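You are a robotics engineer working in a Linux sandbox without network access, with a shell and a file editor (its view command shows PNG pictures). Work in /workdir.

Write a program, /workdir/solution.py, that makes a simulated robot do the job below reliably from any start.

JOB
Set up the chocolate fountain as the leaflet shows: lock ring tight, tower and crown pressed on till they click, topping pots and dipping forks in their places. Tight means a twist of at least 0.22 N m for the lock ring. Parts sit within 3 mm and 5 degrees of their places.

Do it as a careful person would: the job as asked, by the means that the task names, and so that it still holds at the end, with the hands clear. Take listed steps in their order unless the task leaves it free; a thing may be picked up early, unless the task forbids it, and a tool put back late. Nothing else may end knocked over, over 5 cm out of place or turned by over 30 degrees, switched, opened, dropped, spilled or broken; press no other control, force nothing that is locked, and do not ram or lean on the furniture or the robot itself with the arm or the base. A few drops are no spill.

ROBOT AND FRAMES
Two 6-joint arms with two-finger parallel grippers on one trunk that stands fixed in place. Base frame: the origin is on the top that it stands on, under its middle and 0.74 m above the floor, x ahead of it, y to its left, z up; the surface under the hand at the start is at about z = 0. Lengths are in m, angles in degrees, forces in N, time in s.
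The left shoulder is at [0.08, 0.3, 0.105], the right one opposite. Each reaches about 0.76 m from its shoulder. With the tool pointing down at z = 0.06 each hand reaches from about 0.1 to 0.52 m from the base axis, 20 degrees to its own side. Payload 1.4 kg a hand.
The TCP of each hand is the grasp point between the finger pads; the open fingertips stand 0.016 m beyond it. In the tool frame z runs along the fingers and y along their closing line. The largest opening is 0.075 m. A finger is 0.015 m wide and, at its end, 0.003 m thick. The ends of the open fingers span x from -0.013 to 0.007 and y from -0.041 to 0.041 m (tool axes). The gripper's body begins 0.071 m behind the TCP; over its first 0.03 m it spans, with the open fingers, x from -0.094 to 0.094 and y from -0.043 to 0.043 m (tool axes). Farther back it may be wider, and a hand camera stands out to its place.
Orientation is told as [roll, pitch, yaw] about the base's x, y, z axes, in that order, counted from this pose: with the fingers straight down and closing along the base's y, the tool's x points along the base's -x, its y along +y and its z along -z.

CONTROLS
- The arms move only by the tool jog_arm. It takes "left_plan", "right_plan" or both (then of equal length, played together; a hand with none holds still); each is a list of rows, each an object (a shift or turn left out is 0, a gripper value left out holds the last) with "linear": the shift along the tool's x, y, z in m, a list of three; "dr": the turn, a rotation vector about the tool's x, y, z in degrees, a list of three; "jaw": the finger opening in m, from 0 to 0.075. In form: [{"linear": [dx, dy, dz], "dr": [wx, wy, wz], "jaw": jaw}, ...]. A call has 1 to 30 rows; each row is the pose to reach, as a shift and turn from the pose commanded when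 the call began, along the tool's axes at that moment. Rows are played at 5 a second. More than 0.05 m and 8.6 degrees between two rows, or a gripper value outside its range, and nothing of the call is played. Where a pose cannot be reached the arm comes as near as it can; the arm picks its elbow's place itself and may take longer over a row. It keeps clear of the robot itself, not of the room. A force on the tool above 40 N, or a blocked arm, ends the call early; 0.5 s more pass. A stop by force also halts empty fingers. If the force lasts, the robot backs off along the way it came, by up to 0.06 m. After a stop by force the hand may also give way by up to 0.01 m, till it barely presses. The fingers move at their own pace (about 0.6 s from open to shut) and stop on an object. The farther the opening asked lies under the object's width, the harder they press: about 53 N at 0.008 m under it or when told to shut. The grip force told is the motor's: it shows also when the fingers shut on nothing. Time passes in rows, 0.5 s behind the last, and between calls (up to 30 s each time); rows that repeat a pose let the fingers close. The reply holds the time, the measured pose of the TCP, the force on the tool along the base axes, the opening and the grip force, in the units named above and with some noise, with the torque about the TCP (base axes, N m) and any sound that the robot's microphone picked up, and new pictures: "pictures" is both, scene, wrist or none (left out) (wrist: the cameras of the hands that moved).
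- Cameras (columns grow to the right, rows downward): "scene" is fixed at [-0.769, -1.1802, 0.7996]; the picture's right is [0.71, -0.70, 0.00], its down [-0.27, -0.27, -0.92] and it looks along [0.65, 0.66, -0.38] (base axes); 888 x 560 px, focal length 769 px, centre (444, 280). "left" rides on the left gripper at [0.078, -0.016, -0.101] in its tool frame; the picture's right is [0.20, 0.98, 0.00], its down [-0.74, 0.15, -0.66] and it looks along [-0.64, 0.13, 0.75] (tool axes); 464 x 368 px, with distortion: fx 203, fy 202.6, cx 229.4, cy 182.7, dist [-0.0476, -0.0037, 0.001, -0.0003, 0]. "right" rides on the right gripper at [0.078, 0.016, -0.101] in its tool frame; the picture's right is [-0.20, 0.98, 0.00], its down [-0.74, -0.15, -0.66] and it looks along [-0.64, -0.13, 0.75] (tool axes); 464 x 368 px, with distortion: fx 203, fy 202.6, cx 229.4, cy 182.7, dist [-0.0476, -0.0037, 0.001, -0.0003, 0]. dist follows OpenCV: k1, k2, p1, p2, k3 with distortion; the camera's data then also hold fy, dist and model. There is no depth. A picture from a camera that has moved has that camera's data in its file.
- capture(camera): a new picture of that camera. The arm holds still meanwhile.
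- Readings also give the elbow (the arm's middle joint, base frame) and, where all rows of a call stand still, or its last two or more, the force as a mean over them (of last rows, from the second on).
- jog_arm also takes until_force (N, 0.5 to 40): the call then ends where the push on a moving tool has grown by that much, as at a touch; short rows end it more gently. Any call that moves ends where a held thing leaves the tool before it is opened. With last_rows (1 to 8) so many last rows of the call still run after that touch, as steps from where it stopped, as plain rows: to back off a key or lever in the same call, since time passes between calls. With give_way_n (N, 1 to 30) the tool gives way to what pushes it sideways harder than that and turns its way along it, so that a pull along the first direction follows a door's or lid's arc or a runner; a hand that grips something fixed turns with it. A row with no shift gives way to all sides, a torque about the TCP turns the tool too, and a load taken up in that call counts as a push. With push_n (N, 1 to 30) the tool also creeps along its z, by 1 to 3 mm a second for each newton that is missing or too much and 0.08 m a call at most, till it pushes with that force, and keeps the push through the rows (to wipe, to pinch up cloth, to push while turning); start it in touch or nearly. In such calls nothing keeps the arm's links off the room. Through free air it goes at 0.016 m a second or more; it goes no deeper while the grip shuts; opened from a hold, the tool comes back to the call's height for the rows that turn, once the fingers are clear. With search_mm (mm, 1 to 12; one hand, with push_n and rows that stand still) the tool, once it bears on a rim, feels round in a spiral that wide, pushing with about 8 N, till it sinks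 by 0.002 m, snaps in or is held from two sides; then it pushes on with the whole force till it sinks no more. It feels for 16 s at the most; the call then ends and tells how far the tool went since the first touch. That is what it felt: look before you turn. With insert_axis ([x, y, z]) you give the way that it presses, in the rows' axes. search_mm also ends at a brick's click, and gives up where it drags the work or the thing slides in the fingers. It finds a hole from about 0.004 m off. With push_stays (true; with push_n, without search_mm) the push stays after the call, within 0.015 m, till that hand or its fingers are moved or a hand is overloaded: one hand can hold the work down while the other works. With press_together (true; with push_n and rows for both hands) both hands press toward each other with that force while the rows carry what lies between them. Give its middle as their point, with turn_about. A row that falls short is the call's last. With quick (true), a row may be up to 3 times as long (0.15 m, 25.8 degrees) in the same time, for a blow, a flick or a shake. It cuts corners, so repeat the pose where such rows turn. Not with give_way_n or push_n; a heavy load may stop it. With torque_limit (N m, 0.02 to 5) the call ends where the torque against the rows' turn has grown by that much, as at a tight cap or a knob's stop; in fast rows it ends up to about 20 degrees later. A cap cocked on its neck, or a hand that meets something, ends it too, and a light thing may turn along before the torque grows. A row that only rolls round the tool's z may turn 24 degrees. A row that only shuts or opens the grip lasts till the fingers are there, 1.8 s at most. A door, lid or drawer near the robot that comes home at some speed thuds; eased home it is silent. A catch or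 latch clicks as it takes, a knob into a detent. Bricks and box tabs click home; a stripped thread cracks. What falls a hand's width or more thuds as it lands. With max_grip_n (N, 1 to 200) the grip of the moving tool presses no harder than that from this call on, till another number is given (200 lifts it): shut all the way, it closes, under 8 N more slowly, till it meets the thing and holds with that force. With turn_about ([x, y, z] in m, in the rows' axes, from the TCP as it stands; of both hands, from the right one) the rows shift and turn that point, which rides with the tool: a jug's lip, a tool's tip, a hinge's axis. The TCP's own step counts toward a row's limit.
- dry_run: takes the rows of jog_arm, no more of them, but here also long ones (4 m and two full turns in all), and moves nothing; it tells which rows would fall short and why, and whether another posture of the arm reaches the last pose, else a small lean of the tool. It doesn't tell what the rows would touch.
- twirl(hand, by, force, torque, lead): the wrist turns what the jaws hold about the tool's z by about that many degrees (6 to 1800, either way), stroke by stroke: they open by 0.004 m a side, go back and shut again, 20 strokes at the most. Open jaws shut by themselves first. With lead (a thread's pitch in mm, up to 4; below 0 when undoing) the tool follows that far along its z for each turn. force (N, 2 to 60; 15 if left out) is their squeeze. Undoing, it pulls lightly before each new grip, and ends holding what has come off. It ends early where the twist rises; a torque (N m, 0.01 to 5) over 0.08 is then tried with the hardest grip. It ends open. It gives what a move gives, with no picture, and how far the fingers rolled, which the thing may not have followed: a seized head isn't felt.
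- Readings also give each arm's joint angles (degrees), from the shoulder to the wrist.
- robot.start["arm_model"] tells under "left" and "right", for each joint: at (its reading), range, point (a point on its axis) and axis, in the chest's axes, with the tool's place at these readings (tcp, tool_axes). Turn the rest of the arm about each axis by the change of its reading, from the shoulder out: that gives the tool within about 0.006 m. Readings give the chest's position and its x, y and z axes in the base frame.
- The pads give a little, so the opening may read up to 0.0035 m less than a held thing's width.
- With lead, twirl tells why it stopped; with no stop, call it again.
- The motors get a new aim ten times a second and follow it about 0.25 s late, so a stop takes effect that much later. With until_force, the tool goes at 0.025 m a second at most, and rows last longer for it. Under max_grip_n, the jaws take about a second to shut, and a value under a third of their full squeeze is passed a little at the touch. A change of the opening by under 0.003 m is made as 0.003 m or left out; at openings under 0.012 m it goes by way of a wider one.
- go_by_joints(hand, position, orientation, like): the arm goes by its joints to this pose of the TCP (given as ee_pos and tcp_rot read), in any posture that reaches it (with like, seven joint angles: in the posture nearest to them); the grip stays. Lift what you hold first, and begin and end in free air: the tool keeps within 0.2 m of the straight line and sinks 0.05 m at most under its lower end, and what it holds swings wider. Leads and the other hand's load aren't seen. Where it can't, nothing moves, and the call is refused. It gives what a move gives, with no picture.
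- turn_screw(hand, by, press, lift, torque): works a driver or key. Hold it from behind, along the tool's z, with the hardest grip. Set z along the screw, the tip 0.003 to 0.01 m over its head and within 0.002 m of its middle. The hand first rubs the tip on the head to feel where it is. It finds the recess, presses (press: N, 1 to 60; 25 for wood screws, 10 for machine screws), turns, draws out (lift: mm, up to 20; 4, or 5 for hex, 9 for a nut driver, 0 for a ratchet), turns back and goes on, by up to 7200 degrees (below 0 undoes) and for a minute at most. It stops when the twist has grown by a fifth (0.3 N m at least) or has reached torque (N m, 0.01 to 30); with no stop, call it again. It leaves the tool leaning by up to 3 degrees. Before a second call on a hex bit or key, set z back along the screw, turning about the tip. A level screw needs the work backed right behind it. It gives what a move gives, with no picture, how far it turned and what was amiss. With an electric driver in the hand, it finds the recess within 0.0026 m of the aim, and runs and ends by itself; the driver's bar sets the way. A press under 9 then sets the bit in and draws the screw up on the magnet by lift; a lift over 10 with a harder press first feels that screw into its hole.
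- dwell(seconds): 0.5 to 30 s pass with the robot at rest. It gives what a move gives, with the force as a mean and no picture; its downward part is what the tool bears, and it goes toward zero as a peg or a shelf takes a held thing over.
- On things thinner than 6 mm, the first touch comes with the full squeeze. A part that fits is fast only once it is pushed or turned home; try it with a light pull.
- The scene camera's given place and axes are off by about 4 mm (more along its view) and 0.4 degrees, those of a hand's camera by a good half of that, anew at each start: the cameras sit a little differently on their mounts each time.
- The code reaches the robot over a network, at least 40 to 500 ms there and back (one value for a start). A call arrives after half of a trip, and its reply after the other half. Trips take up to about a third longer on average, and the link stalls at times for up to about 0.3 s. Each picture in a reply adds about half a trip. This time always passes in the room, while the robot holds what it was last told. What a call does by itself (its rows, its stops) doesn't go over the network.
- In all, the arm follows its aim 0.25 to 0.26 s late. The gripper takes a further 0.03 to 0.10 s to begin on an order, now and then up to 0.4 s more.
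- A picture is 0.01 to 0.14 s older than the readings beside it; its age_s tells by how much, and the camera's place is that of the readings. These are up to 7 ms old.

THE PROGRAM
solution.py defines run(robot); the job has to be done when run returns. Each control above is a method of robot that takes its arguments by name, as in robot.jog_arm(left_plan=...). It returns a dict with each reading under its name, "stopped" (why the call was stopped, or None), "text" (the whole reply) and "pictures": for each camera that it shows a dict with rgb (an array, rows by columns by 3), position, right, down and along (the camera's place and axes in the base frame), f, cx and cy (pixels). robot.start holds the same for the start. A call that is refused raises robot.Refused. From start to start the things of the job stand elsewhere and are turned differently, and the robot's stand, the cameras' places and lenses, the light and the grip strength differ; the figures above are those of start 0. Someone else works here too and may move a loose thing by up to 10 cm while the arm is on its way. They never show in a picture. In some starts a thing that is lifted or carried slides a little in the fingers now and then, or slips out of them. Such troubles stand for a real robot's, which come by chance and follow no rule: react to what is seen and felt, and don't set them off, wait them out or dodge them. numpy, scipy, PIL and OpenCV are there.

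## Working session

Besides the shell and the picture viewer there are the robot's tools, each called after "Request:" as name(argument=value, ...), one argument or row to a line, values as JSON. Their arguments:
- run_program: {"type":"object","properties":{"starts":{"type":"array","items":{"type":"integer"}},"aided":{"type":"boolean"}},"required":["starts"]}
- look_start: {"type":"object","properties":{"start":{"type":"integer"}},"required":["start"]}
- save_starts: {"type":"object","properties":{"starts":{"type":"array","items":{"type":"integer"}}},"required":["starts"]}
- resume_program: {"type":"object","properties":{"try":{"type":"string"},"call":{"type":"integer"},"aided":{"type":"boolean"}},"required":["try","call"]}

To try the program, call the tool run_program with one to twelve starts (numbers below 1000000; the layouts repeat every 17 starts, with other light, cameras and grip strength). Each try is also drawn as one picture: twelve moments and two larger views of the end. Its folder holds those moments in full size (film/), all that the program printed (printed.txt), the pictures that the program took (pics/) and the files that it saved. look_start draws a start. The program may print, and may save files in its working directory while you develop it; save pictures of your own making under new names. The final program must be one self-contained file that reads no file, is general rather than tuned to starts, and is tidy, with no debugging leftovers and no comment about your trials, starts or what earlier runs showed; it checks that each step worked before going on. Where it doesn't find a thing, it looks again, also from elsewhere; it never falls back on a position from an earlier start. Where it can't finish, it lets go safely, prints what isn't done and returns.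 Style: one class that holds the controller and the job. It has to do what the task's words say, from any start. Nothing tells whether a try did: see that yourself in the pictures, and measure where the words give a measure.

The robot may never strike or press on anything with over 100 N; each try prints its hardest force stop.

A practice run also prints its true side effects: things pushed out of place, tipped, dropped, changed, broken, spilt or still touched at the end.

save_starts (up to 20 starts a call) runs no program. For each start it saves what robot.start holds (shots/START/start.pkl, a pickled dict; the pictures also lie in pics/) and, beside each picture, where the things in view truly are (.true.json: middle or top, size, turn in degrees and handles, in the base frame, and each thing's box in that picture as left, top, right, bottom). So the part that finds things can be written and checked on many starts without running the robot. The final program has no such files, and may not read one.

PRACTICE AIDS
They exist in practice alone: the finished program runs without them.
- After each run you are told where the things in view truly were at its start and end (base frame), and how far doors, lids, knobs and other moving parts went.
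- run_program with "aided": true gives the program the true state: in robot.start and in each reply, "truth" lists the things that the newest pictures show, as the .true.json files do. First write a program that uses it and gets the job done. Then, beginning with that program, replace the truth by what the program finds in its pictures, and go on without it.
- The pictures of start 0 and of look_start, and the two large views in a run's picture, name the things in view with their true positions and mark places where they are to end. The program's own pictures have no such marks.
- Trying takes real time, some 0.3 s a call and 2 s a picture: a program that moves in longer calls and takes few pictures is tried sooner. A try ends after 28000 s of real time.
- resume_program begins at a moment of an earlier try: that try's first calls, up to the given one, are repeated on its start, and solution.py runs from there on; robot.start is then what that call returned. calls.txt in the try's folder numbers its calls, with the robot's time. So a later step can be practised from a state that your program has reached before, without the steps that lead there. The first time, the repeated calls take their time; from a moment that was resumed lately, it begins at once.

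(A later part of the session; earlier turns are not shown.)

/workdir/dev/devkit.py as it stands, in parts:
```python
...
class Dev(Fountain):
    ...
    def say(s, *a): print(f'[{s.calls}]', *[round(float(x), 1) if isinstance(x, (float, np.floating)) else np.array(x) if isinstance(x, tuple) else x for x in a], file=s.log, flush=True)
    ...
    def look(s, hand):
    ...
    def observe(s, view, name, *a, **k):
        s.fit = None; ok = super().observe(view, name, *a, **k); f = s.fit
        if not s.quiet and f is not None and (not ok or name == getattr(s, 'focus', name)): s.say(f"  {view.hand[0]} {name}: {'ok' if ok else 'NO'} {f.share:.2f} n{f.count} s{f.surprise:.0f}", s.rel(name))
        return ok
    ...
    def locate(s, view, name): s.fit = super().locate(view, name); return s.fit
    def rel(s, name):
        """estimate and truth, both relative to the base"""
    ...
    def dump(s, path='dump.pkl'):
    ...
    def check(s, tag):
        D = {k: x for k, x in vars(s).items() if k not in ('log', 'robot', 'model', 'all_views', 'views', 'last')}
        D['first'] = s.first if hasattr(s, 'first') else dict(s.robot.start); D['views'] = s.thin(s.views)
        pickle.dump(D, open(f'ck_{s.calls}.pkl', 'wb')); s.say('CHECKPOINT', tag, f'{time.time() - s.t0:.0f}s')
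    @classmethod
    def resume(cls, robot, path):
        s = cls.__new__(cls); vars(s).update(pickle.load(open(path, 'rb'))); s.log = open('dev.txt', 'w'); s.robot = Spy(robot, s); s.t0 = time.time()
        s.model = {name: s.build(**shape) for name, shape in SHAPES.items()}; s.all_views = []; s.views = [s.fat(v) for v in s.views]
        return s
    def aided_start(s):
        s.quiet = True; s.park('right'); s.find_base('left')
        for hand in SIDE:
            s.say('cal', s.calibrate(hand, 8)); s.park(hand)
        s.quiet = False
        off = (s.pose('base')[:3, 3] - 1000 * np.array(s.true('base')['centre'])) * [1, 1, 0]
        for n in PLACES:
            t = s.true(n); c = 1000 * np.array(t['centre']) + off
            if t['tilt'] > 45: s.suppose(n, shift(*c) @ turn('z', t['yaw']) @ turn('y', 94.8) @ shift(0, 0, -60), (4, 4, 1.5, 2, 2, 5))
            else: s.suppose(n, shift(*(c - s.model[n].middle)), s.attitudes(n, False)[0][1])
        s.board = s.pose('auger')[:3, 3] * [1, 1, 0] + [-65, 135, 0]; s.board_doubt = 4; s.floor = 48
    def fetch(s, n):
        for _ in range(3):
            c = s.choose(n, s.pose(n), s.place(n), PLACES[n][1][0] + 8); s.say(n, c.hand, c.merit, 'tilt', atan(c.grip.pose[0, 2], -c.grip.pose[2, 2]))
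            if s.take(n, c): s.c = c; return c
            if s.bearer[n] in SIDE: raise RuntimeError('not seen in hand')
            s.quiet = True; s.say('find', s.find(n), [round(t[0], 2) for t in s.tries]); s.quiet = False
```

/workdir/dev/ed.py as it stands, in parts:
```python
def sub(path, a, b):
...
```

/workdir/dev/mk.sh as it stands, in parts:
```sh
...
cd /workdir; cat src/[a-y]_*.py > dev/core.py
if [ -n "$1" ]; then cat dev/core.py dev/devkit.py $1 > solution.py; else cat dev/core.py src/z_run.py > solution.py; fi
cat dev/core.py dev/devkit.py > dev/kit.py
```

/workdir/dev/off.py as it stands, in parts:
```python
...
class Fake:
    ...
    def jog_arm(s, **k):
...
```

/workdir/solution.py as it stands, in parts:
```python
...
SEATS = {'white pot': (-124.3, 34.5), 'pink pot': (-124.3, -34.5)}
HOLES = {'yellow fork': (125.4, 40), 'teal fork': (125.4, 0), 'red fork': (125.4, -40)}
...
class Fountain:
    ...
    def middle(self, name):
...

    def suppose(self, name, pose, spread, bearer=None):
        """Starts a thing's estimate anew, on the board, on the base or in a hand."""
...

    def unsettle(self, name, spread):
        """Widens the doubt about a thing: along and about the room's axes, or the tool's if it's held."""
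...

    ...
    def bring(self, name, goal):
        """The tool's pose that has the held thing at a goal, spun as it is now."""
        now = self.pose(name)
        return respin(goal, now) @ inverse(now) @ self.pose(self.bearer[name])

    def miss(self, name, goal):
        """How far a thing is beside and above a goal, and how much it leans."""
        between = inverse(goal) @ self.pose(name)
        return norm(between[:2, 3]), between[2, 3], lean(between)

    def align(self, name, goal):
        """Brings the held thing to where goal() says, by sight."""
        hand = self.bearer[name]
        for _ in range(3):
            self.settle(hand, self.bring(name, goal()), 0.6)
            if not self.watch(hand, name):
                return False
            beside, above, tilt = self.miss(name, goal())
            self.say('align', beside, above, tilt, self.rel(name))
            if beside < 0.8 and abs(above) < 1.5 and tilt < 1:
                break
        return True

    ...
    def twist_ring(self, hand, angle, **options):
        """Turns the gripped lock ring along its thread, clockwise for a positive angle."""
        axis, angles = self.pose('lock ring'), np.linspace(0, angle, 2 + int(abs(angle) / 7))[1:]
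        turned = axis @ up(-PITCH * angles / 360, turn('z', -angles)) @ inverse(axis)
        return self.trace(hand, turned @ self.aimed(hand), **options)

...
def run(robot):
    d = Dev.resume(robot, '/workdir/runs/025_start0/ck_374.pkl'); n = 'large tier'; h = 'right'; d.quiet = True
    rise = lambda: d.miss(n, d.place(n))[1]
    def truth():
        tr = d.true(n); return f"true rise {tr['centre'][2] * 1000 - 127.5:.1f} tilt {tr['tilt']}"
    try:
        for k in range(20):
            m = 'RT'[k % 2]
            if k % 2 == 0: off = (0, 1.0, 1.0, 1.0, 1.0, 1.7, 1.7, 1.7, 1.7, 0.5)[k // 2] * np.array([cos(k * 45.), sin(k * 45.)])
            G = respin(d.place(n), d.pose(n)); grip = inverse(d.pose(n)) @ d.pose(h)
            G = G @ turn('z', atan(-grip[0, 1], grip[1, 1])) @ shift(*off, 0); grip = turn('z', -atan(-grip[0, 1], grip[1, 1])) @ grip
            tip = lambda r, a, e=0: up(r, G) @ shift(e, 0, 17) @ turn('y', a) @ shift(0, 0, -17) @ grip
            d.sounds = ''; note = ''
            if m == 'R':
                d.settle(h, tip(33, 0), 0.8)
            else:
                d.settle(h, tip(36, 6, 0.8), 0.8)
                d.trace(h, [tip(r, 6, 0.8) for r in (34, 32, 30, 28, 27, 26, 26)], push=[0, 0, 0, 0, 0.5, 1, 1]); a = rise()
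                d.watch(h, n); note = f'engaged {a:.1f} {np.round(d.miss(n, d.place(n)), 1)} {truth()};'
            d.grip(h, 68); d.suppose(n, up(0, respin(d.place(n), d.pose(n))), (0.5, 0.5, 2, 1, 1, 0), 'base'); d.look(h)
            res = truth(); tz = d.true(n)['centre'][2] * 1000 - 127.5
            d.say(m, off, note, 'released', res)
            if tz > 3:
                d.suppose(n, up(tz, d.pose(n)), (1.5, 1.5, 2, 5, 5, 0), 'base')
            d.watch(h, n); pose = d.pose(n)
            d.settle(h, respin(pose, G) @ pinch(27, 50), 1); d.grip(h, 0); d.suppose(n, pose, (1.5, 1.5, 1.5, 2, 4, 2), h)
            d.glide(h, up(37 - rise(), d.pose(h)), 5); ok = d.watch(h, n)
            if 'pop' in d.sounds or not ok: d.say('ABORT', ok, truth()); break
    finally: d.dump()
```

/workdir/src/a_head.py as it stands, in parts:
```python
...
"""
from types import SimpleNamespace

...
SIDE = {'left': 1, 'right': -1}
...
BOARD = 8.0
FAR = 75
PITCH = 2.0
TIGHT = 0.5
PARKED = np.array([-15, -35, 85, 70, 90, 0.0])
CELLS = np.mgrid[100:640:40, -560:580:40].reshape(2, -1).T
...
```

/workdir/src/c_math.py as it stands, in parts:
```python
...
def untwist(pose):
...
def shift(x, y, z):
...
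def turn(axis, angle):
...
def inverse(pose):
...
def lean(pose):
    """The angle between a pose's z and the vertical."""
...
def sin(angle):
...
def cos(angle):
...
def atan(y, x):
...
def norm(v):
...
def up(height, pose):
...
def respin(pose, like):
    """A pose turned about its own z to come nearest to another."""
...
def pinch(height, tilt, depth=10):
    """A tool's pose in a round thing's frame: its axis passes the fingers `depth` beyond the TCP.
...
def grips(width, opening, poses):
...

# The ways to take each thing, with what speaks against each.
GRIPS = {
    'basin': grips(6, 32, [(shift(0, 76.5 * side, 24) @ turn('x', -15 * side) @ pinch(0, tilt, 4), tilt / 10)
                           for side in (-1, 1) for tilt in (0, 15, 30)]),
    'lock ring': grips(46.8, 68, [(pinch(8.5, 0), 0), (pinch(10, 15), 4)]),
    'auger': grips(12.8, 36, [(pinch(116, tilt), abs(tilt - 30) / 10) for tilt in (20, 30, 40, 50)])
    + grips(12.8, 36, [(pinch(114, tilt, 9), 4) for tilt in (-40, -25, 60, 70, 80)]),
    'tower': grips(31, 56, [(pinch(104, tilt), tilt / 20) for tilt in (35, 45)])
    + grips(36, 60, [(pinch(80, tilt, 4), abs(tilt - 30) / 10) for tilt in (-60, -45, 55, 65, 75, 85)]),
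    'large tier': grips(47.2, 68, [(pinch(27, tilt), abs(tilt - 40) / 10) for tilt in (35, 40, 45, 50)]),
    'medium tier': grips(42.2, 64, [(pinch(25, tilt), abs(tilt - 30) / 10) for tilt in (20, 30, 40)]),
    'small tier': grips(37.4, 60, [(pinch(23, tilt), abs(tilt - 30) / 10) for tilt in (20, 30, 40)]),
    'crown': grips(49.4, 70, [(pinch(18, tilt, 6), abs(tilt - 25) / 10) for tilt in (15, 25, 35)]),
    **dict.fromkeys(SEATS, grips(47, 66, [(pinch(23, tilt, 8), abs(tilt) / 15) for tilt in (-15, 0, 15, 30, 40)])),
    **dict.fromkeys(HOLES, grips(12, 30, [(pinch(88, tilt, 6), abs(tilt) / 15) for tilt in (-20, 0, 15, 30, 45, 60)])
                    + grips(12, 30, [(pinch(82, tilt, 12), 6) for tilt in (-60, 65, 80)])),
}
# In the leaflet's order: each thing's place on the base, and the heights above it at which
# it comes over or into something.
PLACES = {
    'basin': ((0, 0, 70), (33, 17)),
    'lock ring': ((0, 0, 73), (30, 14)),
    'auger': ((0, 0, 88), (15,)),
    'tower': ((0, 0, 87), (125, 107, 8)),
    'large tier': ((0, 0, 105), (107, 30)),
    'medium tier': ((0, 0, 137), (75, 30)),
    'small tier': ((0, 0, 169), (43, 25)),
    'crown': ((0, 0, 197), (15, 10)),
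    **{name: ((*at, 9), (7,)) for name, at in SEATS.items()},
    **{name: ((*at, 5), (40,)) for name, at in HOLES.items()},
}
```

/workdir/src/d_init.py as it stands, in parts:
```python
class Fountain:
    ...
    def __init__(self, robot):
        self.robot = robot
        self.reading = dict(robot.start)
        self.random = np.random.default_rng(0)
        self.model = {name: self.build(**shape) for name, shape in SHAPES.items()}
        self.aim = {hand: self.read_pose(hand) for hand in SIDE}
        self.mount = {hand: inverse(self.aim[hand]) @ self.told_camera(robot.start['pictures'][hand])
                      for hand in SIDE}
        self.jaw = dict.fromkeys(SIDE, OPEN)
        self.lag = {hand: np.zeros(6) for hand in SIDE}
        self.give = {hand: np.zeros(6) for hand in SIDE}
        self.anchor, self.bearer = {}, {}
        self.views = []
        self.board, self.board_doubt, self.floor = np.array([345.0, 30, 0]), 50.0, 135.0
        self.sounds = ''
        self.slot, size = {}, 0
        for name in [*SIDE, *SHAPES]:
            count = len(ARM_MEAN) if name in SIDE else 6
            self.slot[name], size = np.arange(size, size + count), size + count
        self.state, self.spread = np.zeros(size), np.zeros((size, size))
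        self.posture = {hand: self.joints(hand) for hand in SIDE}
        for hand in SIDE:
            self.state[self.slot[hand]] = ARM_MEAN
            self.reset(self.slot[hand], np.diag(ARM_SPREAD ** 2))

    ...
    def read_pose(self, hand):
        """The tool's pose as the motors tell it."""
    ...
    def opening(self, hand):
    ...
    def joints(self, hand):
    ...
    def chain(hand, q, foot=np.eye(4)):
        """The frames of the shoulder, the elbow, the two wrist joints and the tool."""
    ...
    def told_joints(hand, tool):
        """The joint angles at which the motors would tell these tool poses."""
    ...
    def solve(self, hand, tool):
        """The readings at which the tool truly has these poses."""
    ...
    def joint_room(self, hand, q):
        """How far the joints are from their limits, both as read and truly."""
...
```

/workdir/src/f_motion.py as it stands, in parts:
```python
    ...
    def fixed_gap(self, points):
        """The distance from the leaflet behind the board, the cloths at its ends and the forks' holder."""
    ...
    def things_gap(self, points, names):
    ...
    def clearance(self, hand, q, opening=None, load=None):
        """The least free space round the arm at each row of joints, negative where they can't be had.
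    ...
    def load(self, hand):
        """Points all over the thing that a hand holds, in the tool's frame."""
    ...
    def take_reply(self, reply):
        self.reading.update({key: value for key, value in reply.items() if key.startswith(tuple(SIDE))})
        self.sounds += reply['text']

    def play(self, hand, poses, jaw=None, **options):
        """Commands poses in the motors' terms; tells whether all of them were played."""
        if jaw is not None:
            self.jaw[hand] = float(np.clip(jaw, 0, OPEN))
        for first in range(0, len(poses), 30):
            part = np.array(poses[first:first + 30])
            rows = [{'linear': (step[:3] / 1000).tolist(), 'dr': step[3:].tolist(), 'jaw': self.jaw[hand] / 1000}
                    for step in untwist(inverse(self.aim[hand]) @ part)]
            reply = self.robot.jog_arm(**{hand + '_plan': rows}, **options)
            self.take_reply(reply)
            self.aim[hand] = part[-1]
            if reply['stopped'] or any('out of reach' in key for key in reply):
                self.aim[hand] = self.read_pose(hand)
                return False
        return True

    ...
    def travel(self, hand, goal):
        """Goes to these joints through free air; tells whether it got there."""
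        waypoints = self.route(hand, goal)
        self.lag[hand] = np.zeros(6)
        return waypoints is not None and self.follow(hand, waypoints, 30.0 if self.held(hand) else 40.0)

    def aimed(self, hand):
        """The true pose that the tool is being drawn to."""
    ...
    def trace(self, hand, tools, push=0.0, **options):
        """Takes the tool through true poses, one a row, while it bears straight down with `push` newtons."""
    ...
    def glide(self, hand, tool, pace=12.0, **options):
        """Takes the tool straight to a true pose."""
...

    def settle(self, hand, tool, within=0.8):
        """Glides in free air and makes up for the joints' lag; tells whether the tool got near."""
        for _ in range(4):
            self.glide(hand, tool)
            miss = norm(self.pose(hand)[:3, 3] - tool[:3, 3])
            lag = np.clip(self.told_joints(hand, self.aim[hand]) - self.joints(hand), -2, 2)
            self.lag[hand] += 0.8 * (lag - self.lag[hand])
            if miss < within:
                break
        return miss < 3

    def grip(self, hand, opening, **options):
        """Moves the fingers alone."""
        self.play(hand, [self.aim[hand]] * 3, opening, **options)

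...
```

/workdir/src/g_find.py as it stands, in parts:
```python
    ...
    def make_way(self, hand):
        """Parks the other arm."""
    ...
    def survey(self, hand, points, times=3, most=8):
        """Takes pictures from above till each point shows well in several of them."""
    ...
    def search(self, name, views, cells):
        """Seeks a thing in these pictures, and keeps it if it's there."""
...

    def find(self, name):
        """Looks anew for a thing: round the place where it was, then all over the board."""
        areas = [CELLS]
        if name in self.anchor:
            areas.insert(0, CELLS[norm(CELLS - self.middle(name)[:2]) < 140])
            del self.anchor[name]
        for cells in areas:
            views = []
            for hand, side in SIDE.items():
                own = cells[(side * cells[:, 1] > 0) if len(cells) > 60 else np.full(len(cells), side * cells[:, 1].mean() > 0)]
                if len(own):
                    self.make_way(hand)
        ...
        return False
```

```bash
cd /workdir; cp -r src /workdir/dev/src_bak1; python - <<'E'
import sys; sys.path.insert(0,'dev')
from ed import *
between('src/c_math.py', "# The ways to take each thing", None, '''# The ways to take each thing, with what speaks against each.
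PRESSING = {
    'tower': grips(31, 56, [(pinch(105, tilt), tilt / 20) for tilt in (25, 35, 45)]),
    'crown': grips(49.4, 70, [(pinch(18, tilt, 6), abs(tilt - 25) / 10) for tilt in (15, 25, 35)]),
}
GRIPS = {
    'basin': grips(6, 32, [(shift(0, 76.5 * side, 24) @ turn('x', -15 * side) @ pinch(0, tilt, 4), tilt / 10)
                           for side in (-1, 1) for tilt in (0, 15, 30)]),
    'lock ring': grips(46.8, 68, [(pinch(8.5, 0), 0), (pinch(10, 15), 4)]),
    'auger': grips(12.8, 36, [(pinch(116, tilt), abs(tilt - 30) / 10) for tilt in (20, 30, 40, 50)])
    + grips(12.8, 36, [(pinch(114, tilt, 9), 4) for tilt in (-40, -25, 60, 70, 80)]),
    'tower': PRESSING['tower']
    + grips(36, 60, [(pinch(80, tilt, 4), abs(tilt - 30) / 10) for tilt in (-75, -60, -45, 55, 65, 75, 85)]),
    'large tier': grips(47.2, 68, [(pinch(27, tilt), abs(tilt - 40) / 10) for tilt in (0, 20, 30, 40, 50)]),
    'medium tier': grips(42.2, 64, [(pinch(25, tilt), abs(tilt - 30) / 10) for tilt in (0, 20, 30, 40)]),
    'small tier': grips(37.4, 60, [(pinch(23, tilt), abs(tilt - 30) / 10) for tilt in (0, 20, 30, 40)]),
    'crown': PRESSING['crown'] + grips(49.4, 70, [(pinch(18, 0, 6), 3)]),
    **dict.fromkeys(SEATS, grips(47, 66, [(pinch(23, tilt, 8), abs(tilt) / 15) for tilt in (-15, 0, 15, 30, 40)])),
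    **dict.fromkeys(HOLES, grips(12, 30, [(pinch(88, tilt, 6), abs(tilt) / 15) for tilt in (-20, 0, 15, 30, 45, 60)])
                    + grips(12, 30, [(pinch(82, tilt, 12), 6) for tilt in (-60, 65, 80)])),
}


def berth(at, gates, end=0):
    """Where a thing goes, the heights above that at which it's lined up, and where it's let go."""
    return SimpleNamespace(at=at, gates=gates, end=end)


# The places on the base, in the leaflet's order. A tier slides its last way by itself.
PLACES = {
    'basin': berth((0, 0, 70), (37, 21)),
    'lock ring': berth((0, 0, 73), (34, 18), 6),
    'auger': berth((0, 0, 88), (19,)),
    'tower': berth((0, 0, 87), (129, 111, 12)),
    'large tier': berth((0, 0, 105), (111, 33), 33),
    'medium tier': berth((0, 0, 137), (79, 33), 33),
    'small tier': berth((0, 0, 169), (47, 28), 28),
    'crown': berth((0, 0, 197), (18,)),
    **{name: berth((*at, 9), (12,)) for name, at in SEATS.items()},
    **{name: berth((*at, 5), (44,)) for name, at in HOLES.items()},
}
''')
sub('src/d_init.py', "        self.anchor, self.bearer = {}, {}\n", "        self.anchor, self.bearer, self.last_seen, self.hold = {}, {}, {}, {}\n")
sub('src/f_motion.py', '''            reply = self.robot.jog_arm(**{hand + '_plan': rows}, **options)
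            self.take_reply(reply)
            self.aim[hand] = part[-1]
            if reply['stopped'] or any('out of reach' in key for key in reply):
                self.aim[hand] = self.read_pose(hand)
                return False''','''            reply = self.robot.jog_arm(**{hand + '_plan': rows}, **options)
            self.take_reply(reply)
            self.aim[hand] = part[-1]
            if reply['stopped'] or any('out of reach' in key for key in reply):
                self.aim[hand] = self.read_pose(hand)
                self.lag[hand], self.give[hand] = np.zeros((2, 6))
                return False''')
sub('src/f_motion.py', "self.sounds += reply['text']", "self.sounds += str(reply.get('heard', ''))")
sub('src/f_motion.py', "        self.lag[hand] = np.zeros(6)\n        return waypoints", "        self.lag[hand], self.give[hand] = np.zeros((2, 6))\n        return waypoints")
between('src/f_motion.py', "    def settle(", "    def grip(", '''    def settle(self, hand, tool, within=0.8):
        """Glides in free air and makes up for the joints' lag; tells whether the tool got near."""
        for _ in range(3):
            if not self.glide(hand, tool):
                return False
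            miss = norm(self.pose(hand)[:3, 3] - tool[:3, 3])
            lag = np.clip(self.told_joints(hand, self.aim[hand]) - self.joints(hand), -2, 2)
            self.lag[hand] += 0.8 * (lag - self.lag[hand])
            if miss < within:
                break
        return miss < within + 3

''')
between('src/g_find.py', "    def find(self, name)", None, '''    def forget(self, name):
        """Gives up the estimate of a thing that isn't where it should be."""
        self.last_seen[name] = self.middle(name)
        del self.anchor[name]
        self.bearer[name] = None

    def find(self, name):
        """Looks anew for a thing: round the place where it was, then all over the board."""
        areas = [CELLS]
        if name in self.last_seen:
            areas.insert(0, CELLS[norm(CELLS - self.last_seen[name][:2]) < 140])
        for cells in areas:
            views = []
            for hand, side in SIDE.items():
                own = cells[(side * cells[:, 1] > 0) if len(cells) > 60 else np.full(len(cells), side * cells[:, 1].mean() > 0)]
                if len(own):
                    self.make_way(hand)
                    views += self.survey(hand, np.c_[own, np.full(len(own), 25.0)])
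            if self.search(name, views, cells):
                return True
        return False
''')
E
cat > src/h_plan.py <<'E'

    # ---- Choosing grips ----

    def place(self, name):
        """The pose that a thing has when it's mounted."""
        return self.pose('base') @ shift(*PLACES[name].at)

    def rate(self, hand, tools, opening, heights):
        """How comfortably the hand moves between two heights over each of these tool poses."""
        q = self.solve(hand, up(np.linspace(*heights, 4)[:, None], tools))
        room = self.joint_room(hand, q).min(0)
        rating = np.minimum(4 * (room - 3), 20)
        able = rating > 0
        if able.any():
            free = self.clearance(hand, q[:, able].reshape(-1, 6), opening).reshape(4, -1).min(0)
            rating[able] = np.minimum(rating[able], free)
        return np.where(rating > 3, rating - abs(q[0, :, 4] - 90) / 25 - abs(q[0, :, 5]) / 50, -np.inf)

    def best_spin(self, hand, name, pose, grip, heights=(0, LIFT)):
        """The best way round to hold a thing that is at this pose: its rating and the thing's pose."""
        kept = self.state.copy(), self.spread.copy(), dict(self.anchor), dict(self.bearer)
        self.suppose(name, pose, np.zeros(6))
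        poses = pose @ turn('z', np.arange(0, 360, 5.0))
        rating = self.rate(hand, poses @ grip.pose, grip.opening, heights)
        if lean(pose) > 45:
            rating[abs((poses @ grip.pose)[:, 2, 1]) > 0.1] = -np.inf
        self.state, self.spread, self.anchor, self.bearer = kept
        return rating.max(), poses[rating.argmax()]

    def choose(self, name, source, target=None, heights=(0, LIFT), ways=None):
        """The best hand and grip to take a thing from one pose to another, or None.

        Without a target, it's to go to its place.
        """
        if target is None:
            target, heights = self.place(name), self.approach(PLACES[name])
        choices = []
        for hand in SIDE:
            for grip in ways or GRIPS[name]:
                taking, spun = self.best_spin(hand, name, source, grip)
                if taking > -np.inf:
                    giving, _ = self.best_spin(hand, name, target, grip, heights)
                    choices.append(SimpleNamespace(hand=hand, grip=grip, spun=spun,
                                                   merit=min(taking, giving) + (taking + giving) / 10 - grip.cost))
        return max((choice for choice in choices if choice.merit > -np.inf), key=lambda c: c.merit, default=None)

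    @staticmethod
    def approach(way):
        """The least and the greatest height at which a thing is held over its berth."""
        return way.end, way.gates[0] + 6

    def stopovers(self, name):
        """Free poses on the board, the best first, from which one grip takes a thing to its place."""
        spots = self.board + np.mgrid[-130:131:20, -360:361:20, 20:21].reshape(3, -1).T
        others = [other for other in self.anchor if other != name]
        room = np.minimum(self.things_gap(spots, others), self.fixed_gap(spots)) - self.model[name].radius
        merit = np.minimum(room, 45) - norm(spots - (380, 0, 20)) / 15
        for _ in range(12):
            best = np.argmax(np.where(room > 15, merit, -np.inf))
            room[norm(spots - spots[best]) < 45] = 0
            pose = shift(*spots[best, :2], BOARD)
            if self.choose(name, pose):
                yield pose
E
cat > src/i_handle.py <<'E'

    # ---- Taking and placing ----

    def miss(self, name, goal):
        """How far a thing is beside and above a goal, and how much it leans."""
        between = inverse(goal) @ self.pose(name)
        return norm(between[:2, 3]), between[2, 3], lean(between)

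    def grasps(self, hand):
        """Whether the fingers stand as far apart as their grip should have them."""
        return abs(self.opening(hand) + 1 - self.hold[hand].width) < min(0.6 * self.hold[hand].width, 6)

    def survey_fountain(self, view, but):
        for name in list(self.anchor):
            if name != but and 'base' in (name, self.bearer[name]):
                self.observe(view, name)

    def watch(self, hand, name):
        """Takes a picture and measures one thing and the fountain in it; tells whether that thing showed."""
        view = self.look(hand)
        held = self.bearer[name] == hand
        if held:
            self.unsettle(name, (0.3, 0.1, 0.3, 0.3, 1, 0.3))
        shows = self.observe(view, name)
        if not shows:
            self.unsettle(name, (4, 1, 4, 3, 10, 3) if held else (6, 6, 1, 1, 1, 4))
            shows = self.observe(view, name)
        self.survey_fountain(view, name)
        return shows

    def grasp(self, name, choice):
        """Comes down over a thing by sight and grips it; tells whether it's between the fingers."""
        hand, grip = choice.hand, choice.grip
        tool = lambda: respin(self.pose(name), choice.spun) @ grip.pose
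        self.jaw[hand], self.hold[hand] = grip.opening, grip
        if not (self.make_way(hand) and self.travel(hand, self.solve(hand, up(LIFT, tool())))):
            return False
        if not self.bearer[name]:
            self.unsettle(name, (3, 3, 0.5, 0.5, 0.5, 0.5))
        for height in (26, 4):
            if not (self.watch(hand, name) and self.settle(hand, up(height, tool()), 1.5)):
                break
        else:
            self.glide(hand, tool())
            self.grip(hand, 0)
            self.say('gap', self.opening(hand), grip.width, untwist(inverse(tool()) @ self.pose(hand)))
            if self.grasps(hand):
                return True
            self.grip(hand, grip.opening)
        self.glide(hand, up(LIFT, tool()))
        self.forget(name)
        return False

    def take(self, name, choice):
        """Picks a thing up, clear of the fountain if it was on it."""
        hand = choice.hand
        if self.grasp(name, choice):
            beside, above, _ = self.miss(name, self.place(name))
            lift = self.approach(PLACES[name])[1] - above if beside < 20 else LIFT
            self.suppose(name, self.pose(name), (1.5, 1.5, 1.5, 2, 4, 2), hand)
            self.glide(hand, up(lift, self.aimed(hand)), 8)
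            if self.grasps(hand):
                self.watch(hand, name)

    def bring(self, name, goal):
        """The tool's pose that has the held thing at a goal, spun as it is now."""
        now = self.pose(name)
        return respin(goal, now) @ inverse(now) @ self.pose(self.bearer[name])

    def hover(self, name, goal, way):
        """Carries the held thing to above a goal; tells whether it got there."""
        hand, heights = self.bearer[name], self.approach(way)
        grip = SimpleNamespace(pose=inverse(self.pose(name)) @ self.pose(hand), opening=self.hold[hand].opening)
        rating, spun = self.best_spin(hand, name, goal, grip, heights)
        return rating > -np.inf and self.travel(hand, self.solve(hand, up(heights[1] + 4, spun @ grip.pose)))

    def align(self, name, goal, within):
        """Brings the held thing to where goal() says, by sight."""
        hand = self.bearer[name]
        for _ in range(3):
            self.settle(hand, self.bring(name, goal()), within)
            if not (self.grasps(hand) and self.watch(hand, name)):
                return False
            beside, above, tilt = self.miss(name, goal())
            self.say('align', beside, above, tilt, self.rel(name))
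            if beside < within and abs(above) < 1.8 and tilt < 1.5:
                break
        return beside < within + 1.5 and abs(above) < 3

    def lower(self, name, goal, way):
        """Lowers the held thing through the gates of its berth; tells whether it came home."""
        hand = self.bearer[name]
        self.watch(hand, name)
        for gate in way.gates:
            if not self.align(name, lambda: up(gate, goal()), 0.9 if gate == way.gates[-1] else 1.4):
                return False
        if way.end < gate:
            heights = np.r_[np.arange(gate - 2, way.end, -3.0), [way.end] * 3]
            self.trace(hand, up(heights, self.bring(name, goal())), np.interp(heights, (way.end, way.end + 3), (2, 0.5)))
            self.watch(hand, name)
            self.say('down', self.miss(name, goal()), self.reading[hand + '_force'], self.rel(name))
        return self.miss(name, goal())[1] < way.end + 5.5

    def release(self, hand, name, goal, bearer):
        """Lets go, draws the hand back and looks whether the thing is at the goal or where it was let go."""
        guesses = [respin(goal, self.pose(name)), self.pose(name)]
        self.glide(hand, self.pose(hand))
        self.grip(hand, self.hold[hand].opening)
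        self.suppose(name, guesses[0], np.zeros(6), bearer)
        self.glide(hand, up(LIFT - 15, self.pose(hand)))
        view, shares = self.look(hand), []
        self.survey_fountain(view, name)
        for guess in guesses:
            self.suppose(name, guess, (2, 2, 3, 3, 3, 2), bearer)
            fit = self.locate(view, name)
            shares.append(fit.share if fit else 0)
        self.suppose(name, guesses[np.argmax(shares)], (2, 2, 3, 3, 3, 2), bearer)
        self.say('released', np.round(shares, 2).tolist())
        if not self.observe(view, name):
            self.forget(name)

    def put(self, name, aside):
        """Puts the held thing in its place, aiming `aside` of it, or else on a free spot of the board."""
        hand, way = self.bearer[name], PLACES[name]
        goal = lambda: shift(*aside, 0) @ self.place(name)
        if self.hover(name, goal(), way):
            if self.lower(name, goal, way):
                self.release(hand, name, up(way.end * (name == 'lock ring'), self.place(name)), 'base')
            else:
                self.glide(hand, up(self.approach(way)[1] + 4 - self.miss(name, goal())[1], self.pose(hand)), 6)
        elif self.grasps(hand):
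            self.set_aside(name, self.stopovers(name))

    def set_aside(self, name, spots):
        hand, way = self.bearer[name], berth(None, (12,))
        for spot in spots:
            if self.hover(name, spot, way):
                self.lower(name, lambda: spot, way)
                self.release(hand, name, spot, None)
                return
            if not self.grasps(hand):
                return

    def fetch(self, name):
        """Picks a thing up with a grip that gets it to its place, or else to a stopover."""
        choices = (self.choose(name, self.pose(name), spot) for spot in chain([None], self.stopovers(name)))
        choice = next(filter(None, choices), None)
        self.say('fetch', name, choice and (choice.hand, round(choice.merit), round(atan(choice.grip.pose[0, 2], -choice.grip.pose[2, 2]))).__repr__())
        if choice:
            self.take(name, choice)
        else:
            self.forget(name)

    # ---- Fastening ----

    def twist_ring(self, hand, angle, **options):
        """Turns the gripped lock ring along its thread, clockwise for a positive angle."""
        axis, angles = self.pose('lock ring'), np.linspace(0, angle, 2 + int(abs(angle) / 7.5))[1:]
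        turned = axis @ up(-PITCH * angles / 360, turn('z', -angles)) @ inverse(axis)
        return self.trace(hand, turned @ self.aimed(hand), **options)

    def stroke(self, hand):
        """Takes the lock ring afresh and turns it as far as the wrist goes; tells whether it came tight."""
        name, grip = 'lock ring', GRIPS['lock ring'][0]
        tools = self.pose(name) @ turn('z', np.arange(0, 360, 5.0)) @ grip.pose
        q = self.solve(hand, tools)
        start = np.argmax(np.where(self.joint_room(hand, q) > 5, SIDE[hand] * q[:, 5], -np.inf))
        self.twist_ring(hand, SIDE[hand] * (self.joints(hand)[5] - q[start, 5]))
        self.settle(hand, tools[start], 1.5)
        self.grip(hand, 0)
        tight = False
        if self.grasps(hand) and not self.twist_ring(hand, 200, push=2, torque_limit=0.25):
            for _ in range(8):
                self.twist_ring(hand, 3)
                tight = self.reading[hand + '_moment'][2] > TIGHT
                self.say('creep', self.reading[hand + '_moment'][2].__repr__())
                if tight:
                    break
        self.say('stroke', self.reading[hand + '_moment'], self.joints(hand))
        self.glide(hand, self.pose(hand))
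        self.grip(hand, grip.opening)
        return tight

    def tighten(self, name):
        """Screws the lock ring down; tells whether it's tight on the basin."""
        choice = self.choose(name, self.pose(name), self.pose(name), ways=GRIPS[name][:1])
        if not (choice and self.grasp(name, choice)):
            return False
        hand, tight = choice.hand, False
        self.grip(hand, choice.grip.opening)
        for _ in range(12):
            tight = self.stroke(hand)
            self.unsettle(name, (0.2, 0.2, 1, 0.2, 0.2, 0))
            self.unsettle('base', (0.5, 0.5, 0, 0, 0, 0.5))
            if not self.watch(hand, name) or tight:
                break
        self.glide(hand, up(LIFT, self.pose(hand)))
        return tight and self.miss(name, self.place(name))[1] < 3

    def press(self, name):
        """Grips the tower or the crown from above and pushes it straight down; tells whether it clicked."""
        choice = self.choose(name, self.pose(name), self.pose(name), ways=PRESSING[name])
        if not (choice and self.grasp(name, choice)):
            return False
        hand, self.sounds = choice.hand, ''
        tool = self.aimed(hand)
        for least, most in ((0, 22), (22, 28), (28, 34)):
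            pushes = np.r_[np.linspace(least, most, 6)[1:], most]
            if not self.trace(hand, [tool] * 6, pushes) or self.sounds:
                break
        self.say('pressed', most, self.sounds, self.reading[hand + '_force'], untwist(inverse(tool) @ self.pose(hand)))
        self.trace(hand, [tool] * 3, (most / 2, most / 5, 0))
        self.release(hand, name, self.place(name), 'base')
        return 'snap' in self.sounds and 'pop' not in self.sounds
E
cat > src/j_job.py <<'E'

    # ---- The job ----

    def seated(self, name):
        """Whether a thing is seen in its place, though perhaps not yet fast."""
        beside, above, tilt = self.miss(name, self.place(name))
        return beside < 5 and above < (10 if name == 'lock ring' else 5) and tilt < 6

    def install(self, name):
        """Does whatever a thing needs next till it's in its place and fast; tells whether it is."""
        fasten = {'lock ring': self.tighten, 'tower': self.press, 'crown': self.press}.get(name)
        tries = 0
        for _ in range(16):
            hand = self.bearer.get(name)
            if name not in self.anchor:
                self.find(name)
            elif hand in SIDE and not self.grasps(hand):
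                self.forget(name)
            elif hand in SIDE:
                self.put(name, 1.8 * min(tries, 1) * np.array([cos(137 * tries), sin(137 * tries)]))
                tries += 1
            elif not self.seated(name):
                self.fetch(name)
            elif not fasten or fasten(name):
                self.suppose(name, respin(self.place(name), self.pose(name)), (0.5, 0.5, 1, 0.5, 0.5, 5), 'base')
                return True
        return False
E
python - <<'E'
import sys; sys.path.insert(0,'/workdir/dev')
from ed import *
sub('src/a_head.py', "from types import", "from itertools import chain\nfrom types import")
sub('src/a_head.py', "FAR = 75\n", "FAR = 75\nLIFT = 45.0\n")
sub('dev/devkit.py', "turn('z', t['yaw']) @ turn('y', 94.8)", "turn('z', t['yaw'] + 90) @ turn('y', 94.8)")
between('dev/devkit.py', "    def fetch(s, n):", None, '''    def find(s, n):
        q = s.quiet; s.quiet = True; ok = super().find(n); s.quiet = q; s.say('FIND', n, ok, sorted([round(t[0], 2) for t in s.tries])[::-1][:5], s.rel(n) if ok else ''); return ok
    def forget(s, n): s.say('FORGET', n); super().forget(n)
    def route(s, *a, **k):
        r = super().route(*a, **k)
        if r is None: s.say('NO ROUTE', a[0], s.joints(a[0]), a[1], s.clearance(a[0], np.array([s.joints(a[0]), a[1]]), load=s.load(a[0])))
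        return r
    def install(s, n):
        ok = super().install(n); s.say('INSTALL', n, ok, s.rel(n) if n in s.anchor else '', f"t={s.clock}"); s.check(n); return ok
    def take_reply(s, r): s.clock = r.get('time_s'); super().take_reply(r)
    @classmethod
    def go(cls, d, first='basin', last=None):
        names = list(PLACES)
        try:
            for n in names[names.index(first):names.index(last) + 1 if last else None]:
                if not d.install(n): break
        finally: d.dump()
''')
sub('dev/devkit.py', "s.say('CHECKPOINT', tag, f'{time.time() - s.t0:.0f}s')", "s.say('CHECKPOINT', tag, f'{time.time() - s.t0:.0f}s', time.strftime('%H:%M:%S'))")
sub('dev/devkit.py', "s = cls.__new__(cls); vars(s).update(", "s = cls.__new__(cls); s.last_seen, s.hold = {}, {}; vars(s).update(")
sub('dev/devkit.py', "(not ok or name == getattr(s, 'focus', name))", "name == getattr(s, 'focus', name) and not ok")
E
cat > dev/x6.py <<'E'
def run(robot):
    d = Dev.resume(robot, '/workdir/runs/025_start0/ck_374.pkl'); d.hold['right'] = GRIPS['large tier'][-1]
    d.release('right', 'large tier', d.place('large tier'), 'base')
    Dev.go(d, 'large tier')
E
dev/mk.sh dev/x6.py; python -m pyflakes solution.py 2>&1 | head; grep -n "def chain\|chain(\[" solution.py
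```

```text
python3.13: No module named pyflakes
264:    def chain(hand, q, foot=np.eye(4)):
1311:        choices = (self.choose(name, self.pose(name), spot) for spot in chain([None], self.stopovers(name)))
```

Request:
resume_program(
  try="025_start0",
  call=374,
  aided=true,
)

```text
start 0: the program crashed; ended at 995 s after 123 calls; force stops 0; side effects: cf crown is still touched; picture: runs/029_start0/film.png
truly, at the start (base frame, m): fountain base middle [0.227, 0.022, 0.06], turned -105.0 degrees; fountain basin middle [0.277, 0.324, 0.023], turned 47.0 degrees; auger middle [0.41, -0.105, 0.07], turned -90.0 degrees; large tier middle [0.295, -0.225, 0.023], turned -90.0 degrees; medium tier middle [0.34, -0.346, 0.022], turned -90.0 degrees; small tier middle [0.405, -0.267, 0.021], turned -90.0 degrees; pink topping pot middle [0.483, 0.308, 0.024], turned -54.0 degrees; white topping pot middle [0.523, 0.441, 0.022], turned 40.0 degrees; red dipping fork middle [0.482, -0.372, 0.066], turned -90.0 degrees; teal dipping fork middle [0.482, -0.288, 0.066], turned -90.0 degrees; yellow dipping fork middle [0.482, -0.33, 0.066], turned -90.0 degrees; lock ring middle [0.47, 0.173, 0.019], turned -101.0 degrees; fountain tower middle [0.458, -0.152, 0.029], turned 97.0 degrees; fountain crown middle [0.438, 0.049, 0.019], turned 37.0 degrees; fork holder middle [0.482, -0.33, 0.023], turned 0.0 degrees; pink t-shirt middle [0.316, -0.529, 0.032], its own corners (two of the hem, then the upper outer ends) [[0.32, -0.608, 0.001], [0.312, -0.536, 0.001], [0.414, -0.48, 0.001], [0.239, -0.584, 0.001]], the middle of its top edge [0.338, -0.445, 0.005], 20% lying open
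truly, at the end (base frame, m): fountain base middle [0.227, 0.023, 0.059], turned -105.0 degrees; fountain basin middle [0.228, 0.024, 0.093], turned -25.0 degrees; large tier middle [0.227, 0.022, 0.128], turned -47.0 degrees; medium tier middle [0.228, 0.022, 0.159], turned 51.0 degrees; small tier middle [0.228, 0.023, 0.19], turned -35.0 degrees; pink topping pot middle [0.483, 0.308, 0.024], turned -54.0 degrees; white topping pot middle [0.525, 0.441, 0.022], turned 40.0 degrees; red dipping fork middle [0.482, -0.372, 0.066], turned -90.0 degrees; teal dipping fork middle [0.482, -0.288, 0.066], turned -90.0 degrees; yellow dipping fork middle [0.482, -0.33, 0.066], turned -90.0 degrees; lock ring middle [0.227, 0.023, 0.092], turned -152.0 degrees; fountain tower middle [0.227, 0.023, 0.155], turned 171.0 degrees; fountain crown middle [0.228, 0.023, 0.218], turned 50.0 degrees; fountain board middle [0.345, 0.03, 0.012], turned -90.0 degrees; leaflet middle [0.627, 0.03, 0.133], turned -90.0 degrees; red checked napkin middle [0.343, 0.563, 0.02], its own corners [[0.238, 0.586, 0.001], [0.293, 0.512, 0.001], [0.304, 0.483, 0.001], [0.455, 0.633, 0.001]], 26% lying open
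Traceback (most recent call last):
  File "solution.py", line 1493, in run
    Dev.go(d, 'large tier')
    ~~~~~~^^^^^^^^^^^^^^^^^
  File "solution.py", line 1488, in go
    if not d.install(n): break
           ~~~~~~~~~^^^
  File "solution.py", line 1481, in install
    ok = super().install(n); s.say('INSTALL', n, ok, s.rel(n) if n in s.anchor else '', f"t={s.clock}"); s.check(n); return ok
  File "solution.py", line 1403, in install
    elif not fasten or fasten(name):
                       ~~~~~~^^^^^^
  File "solution.py", line 1377, in press
    self.trace(hand, [tool] * 3, (most / 2, most / 5, 0))
    ~~~~~~~~~~^^^^^^^^^^^^^^^^^^^^^^^^^^^^^^^^^^^^^^^^^^^
  File "solution.py", line 878, in trace
    return self.play(hand, self.chain(hand, q + self.lag[hand] + give)[-1], **options)
           ~~~~~~~~~^^^^^^^^^^^^^^^^^^^^^^^^^^^^^^^^^^^^^^^^^^^^^^^^^^^^^^^^^^^^^^^^^^
  File "solution.py", line 841, in play
    reply = self.robot.jog_arm(**{hand + '_plan': rows}, **options)
  File "solution.py", line 1417, in call
    d = s.dev; r = getattr(s.r, k)(**a); d.calls += 1; d.note_truth(r); d.last = r
                   ~~~~~~~~~~~~~~~^^^^^
Refused: row 1 steps farther than a row can; nothing moved
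```

```bash
cd /workdir; W=200 dev/log
```

```text
/workdir/runs/029_start0
[378] released [0.59, 0.17]
[378] INSTALL large tier True [0. 0. 127.5] lean 0.0 true [0 0 128] 0 t=779.2
[378] CHECKPOINT large tier 10s 16:36:17
[378] fetch medium tier ('right', 17, 40)
[386] gap 41.2 42.2 [-2.2 0.6 1.2 0.2 -0.5 0.2]
[393] align 1.5 -0.4 0.5 [-0. -1.4 237.1] lean 0.5 true [1 1 237] 0
[395] align 0.5 0.3 0.2 [-0.2 0.4 237.8] lean 0.2 true [2 3 238] 1
[397] align 1.0 -0.5 1.0 [0. 0.7 191. ] lean 1.0 true [1 2 191] 0
[400] align 0.9 0.3 0.1 [-0.7 0.5 191.8] lean 0.1 true [1 2 191] 1
[404] released [0.6, 0.24]
[404] INSTALL medium tier True [0. 0. 158.5] lean 0.0 true [0 -1 159] 0 t=827.3
[404] CHECKPOINT medium tier 102s 16:37:48
[404] fetch small tier ('right', 24, 30)
[412] gap 36.9 37.4 [-0.3 0.3 -0.1 -0.2 0. -0.3]
[420] align 0.5 1.1 0.3 [-0.3 0.4 237.6] lean 0.3 true [1 1 238] 0
[422] align 0.4 0.1 0.6 [-0.4 -0.1 217.6] lean 0.6 true [1 1 218] 0
[426] released [0.69, 0.22]
[426] INSTALL small tier True [0. 0. 189.5] lean 0.0 true [0 1 190] 0 t=866.5
[426] CHECKPOINT small tier 167s 16:38:53
[426] fetch crown ('right', 23, 35)
[435] gap 47.4 49.4 [-0.9 -0.3 -0.2 -0. -0.1 -0. ]
[443] align 0.2 -0.9 0.3 [-0.1 -0.1 232.6] lean 0.3 true [2 1 232] 1
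[445] down [1. 9.9 2.4] [0.3, 0.7, 4.4] [0.6 1.2 225.4] lean 2.4 true [2 2 225] 3
[451] align 0.6 -0.7 0.3 [-1.9 1. 232.8] lean 0.3 true [0 2 232] 1
[453] down [0.6 10.7 0.6] [-1.3, -3.0, 3.7] [-1. 1.6 226.2] lean 0.6 true [0 3 226] 1
[460] align 0.3 0.2 0.0 [0. -1.5 233.7] lean 0.0 true [1 0 233] 1
[462] down [0.7 10.5 1.1] [-1.5, -1.1, 3.9] [0.8 -2.1 226. ] lean 1.1 true [3 0 226] 1
[469] align 1.0 -0.9 0.2 [0.2 1.7 232.6] lean 0.2 true [2 3 232] 1
[471] align 0.4 -0.6 0.2 [0.8 1.5 232.9] lean 0.2 true [2 3 233] 0
[473] down [0.8 10.8 0.8] [-0.6, -0.8, 4.9] [0.6 1.9 226.3] lean 0.8 true [2 2 226] 1
[479] align 0.6 0.4 0.3 [-2.1 -0.6 233.9] lean 0.3 true [-1 1 234] 0
[480] !! jog_arm None {'heard': 'snap'}
[481] down [1.1 2.5 0.3] [-0.9, -1.3, 3.1] [-1.8 -1.3 218.1] lean 0.3 true [0 0 218] 0
[485] released [0.68, 0.68]
[493] gap 47.4 49.4 [0.9 0.2 0.1 -0.3 -0. -0.2]
[496] pressed 34 [-3.3, -7.9, 30.0] [7. 1.1 9.3 -0.5 1.2 0. ]
```

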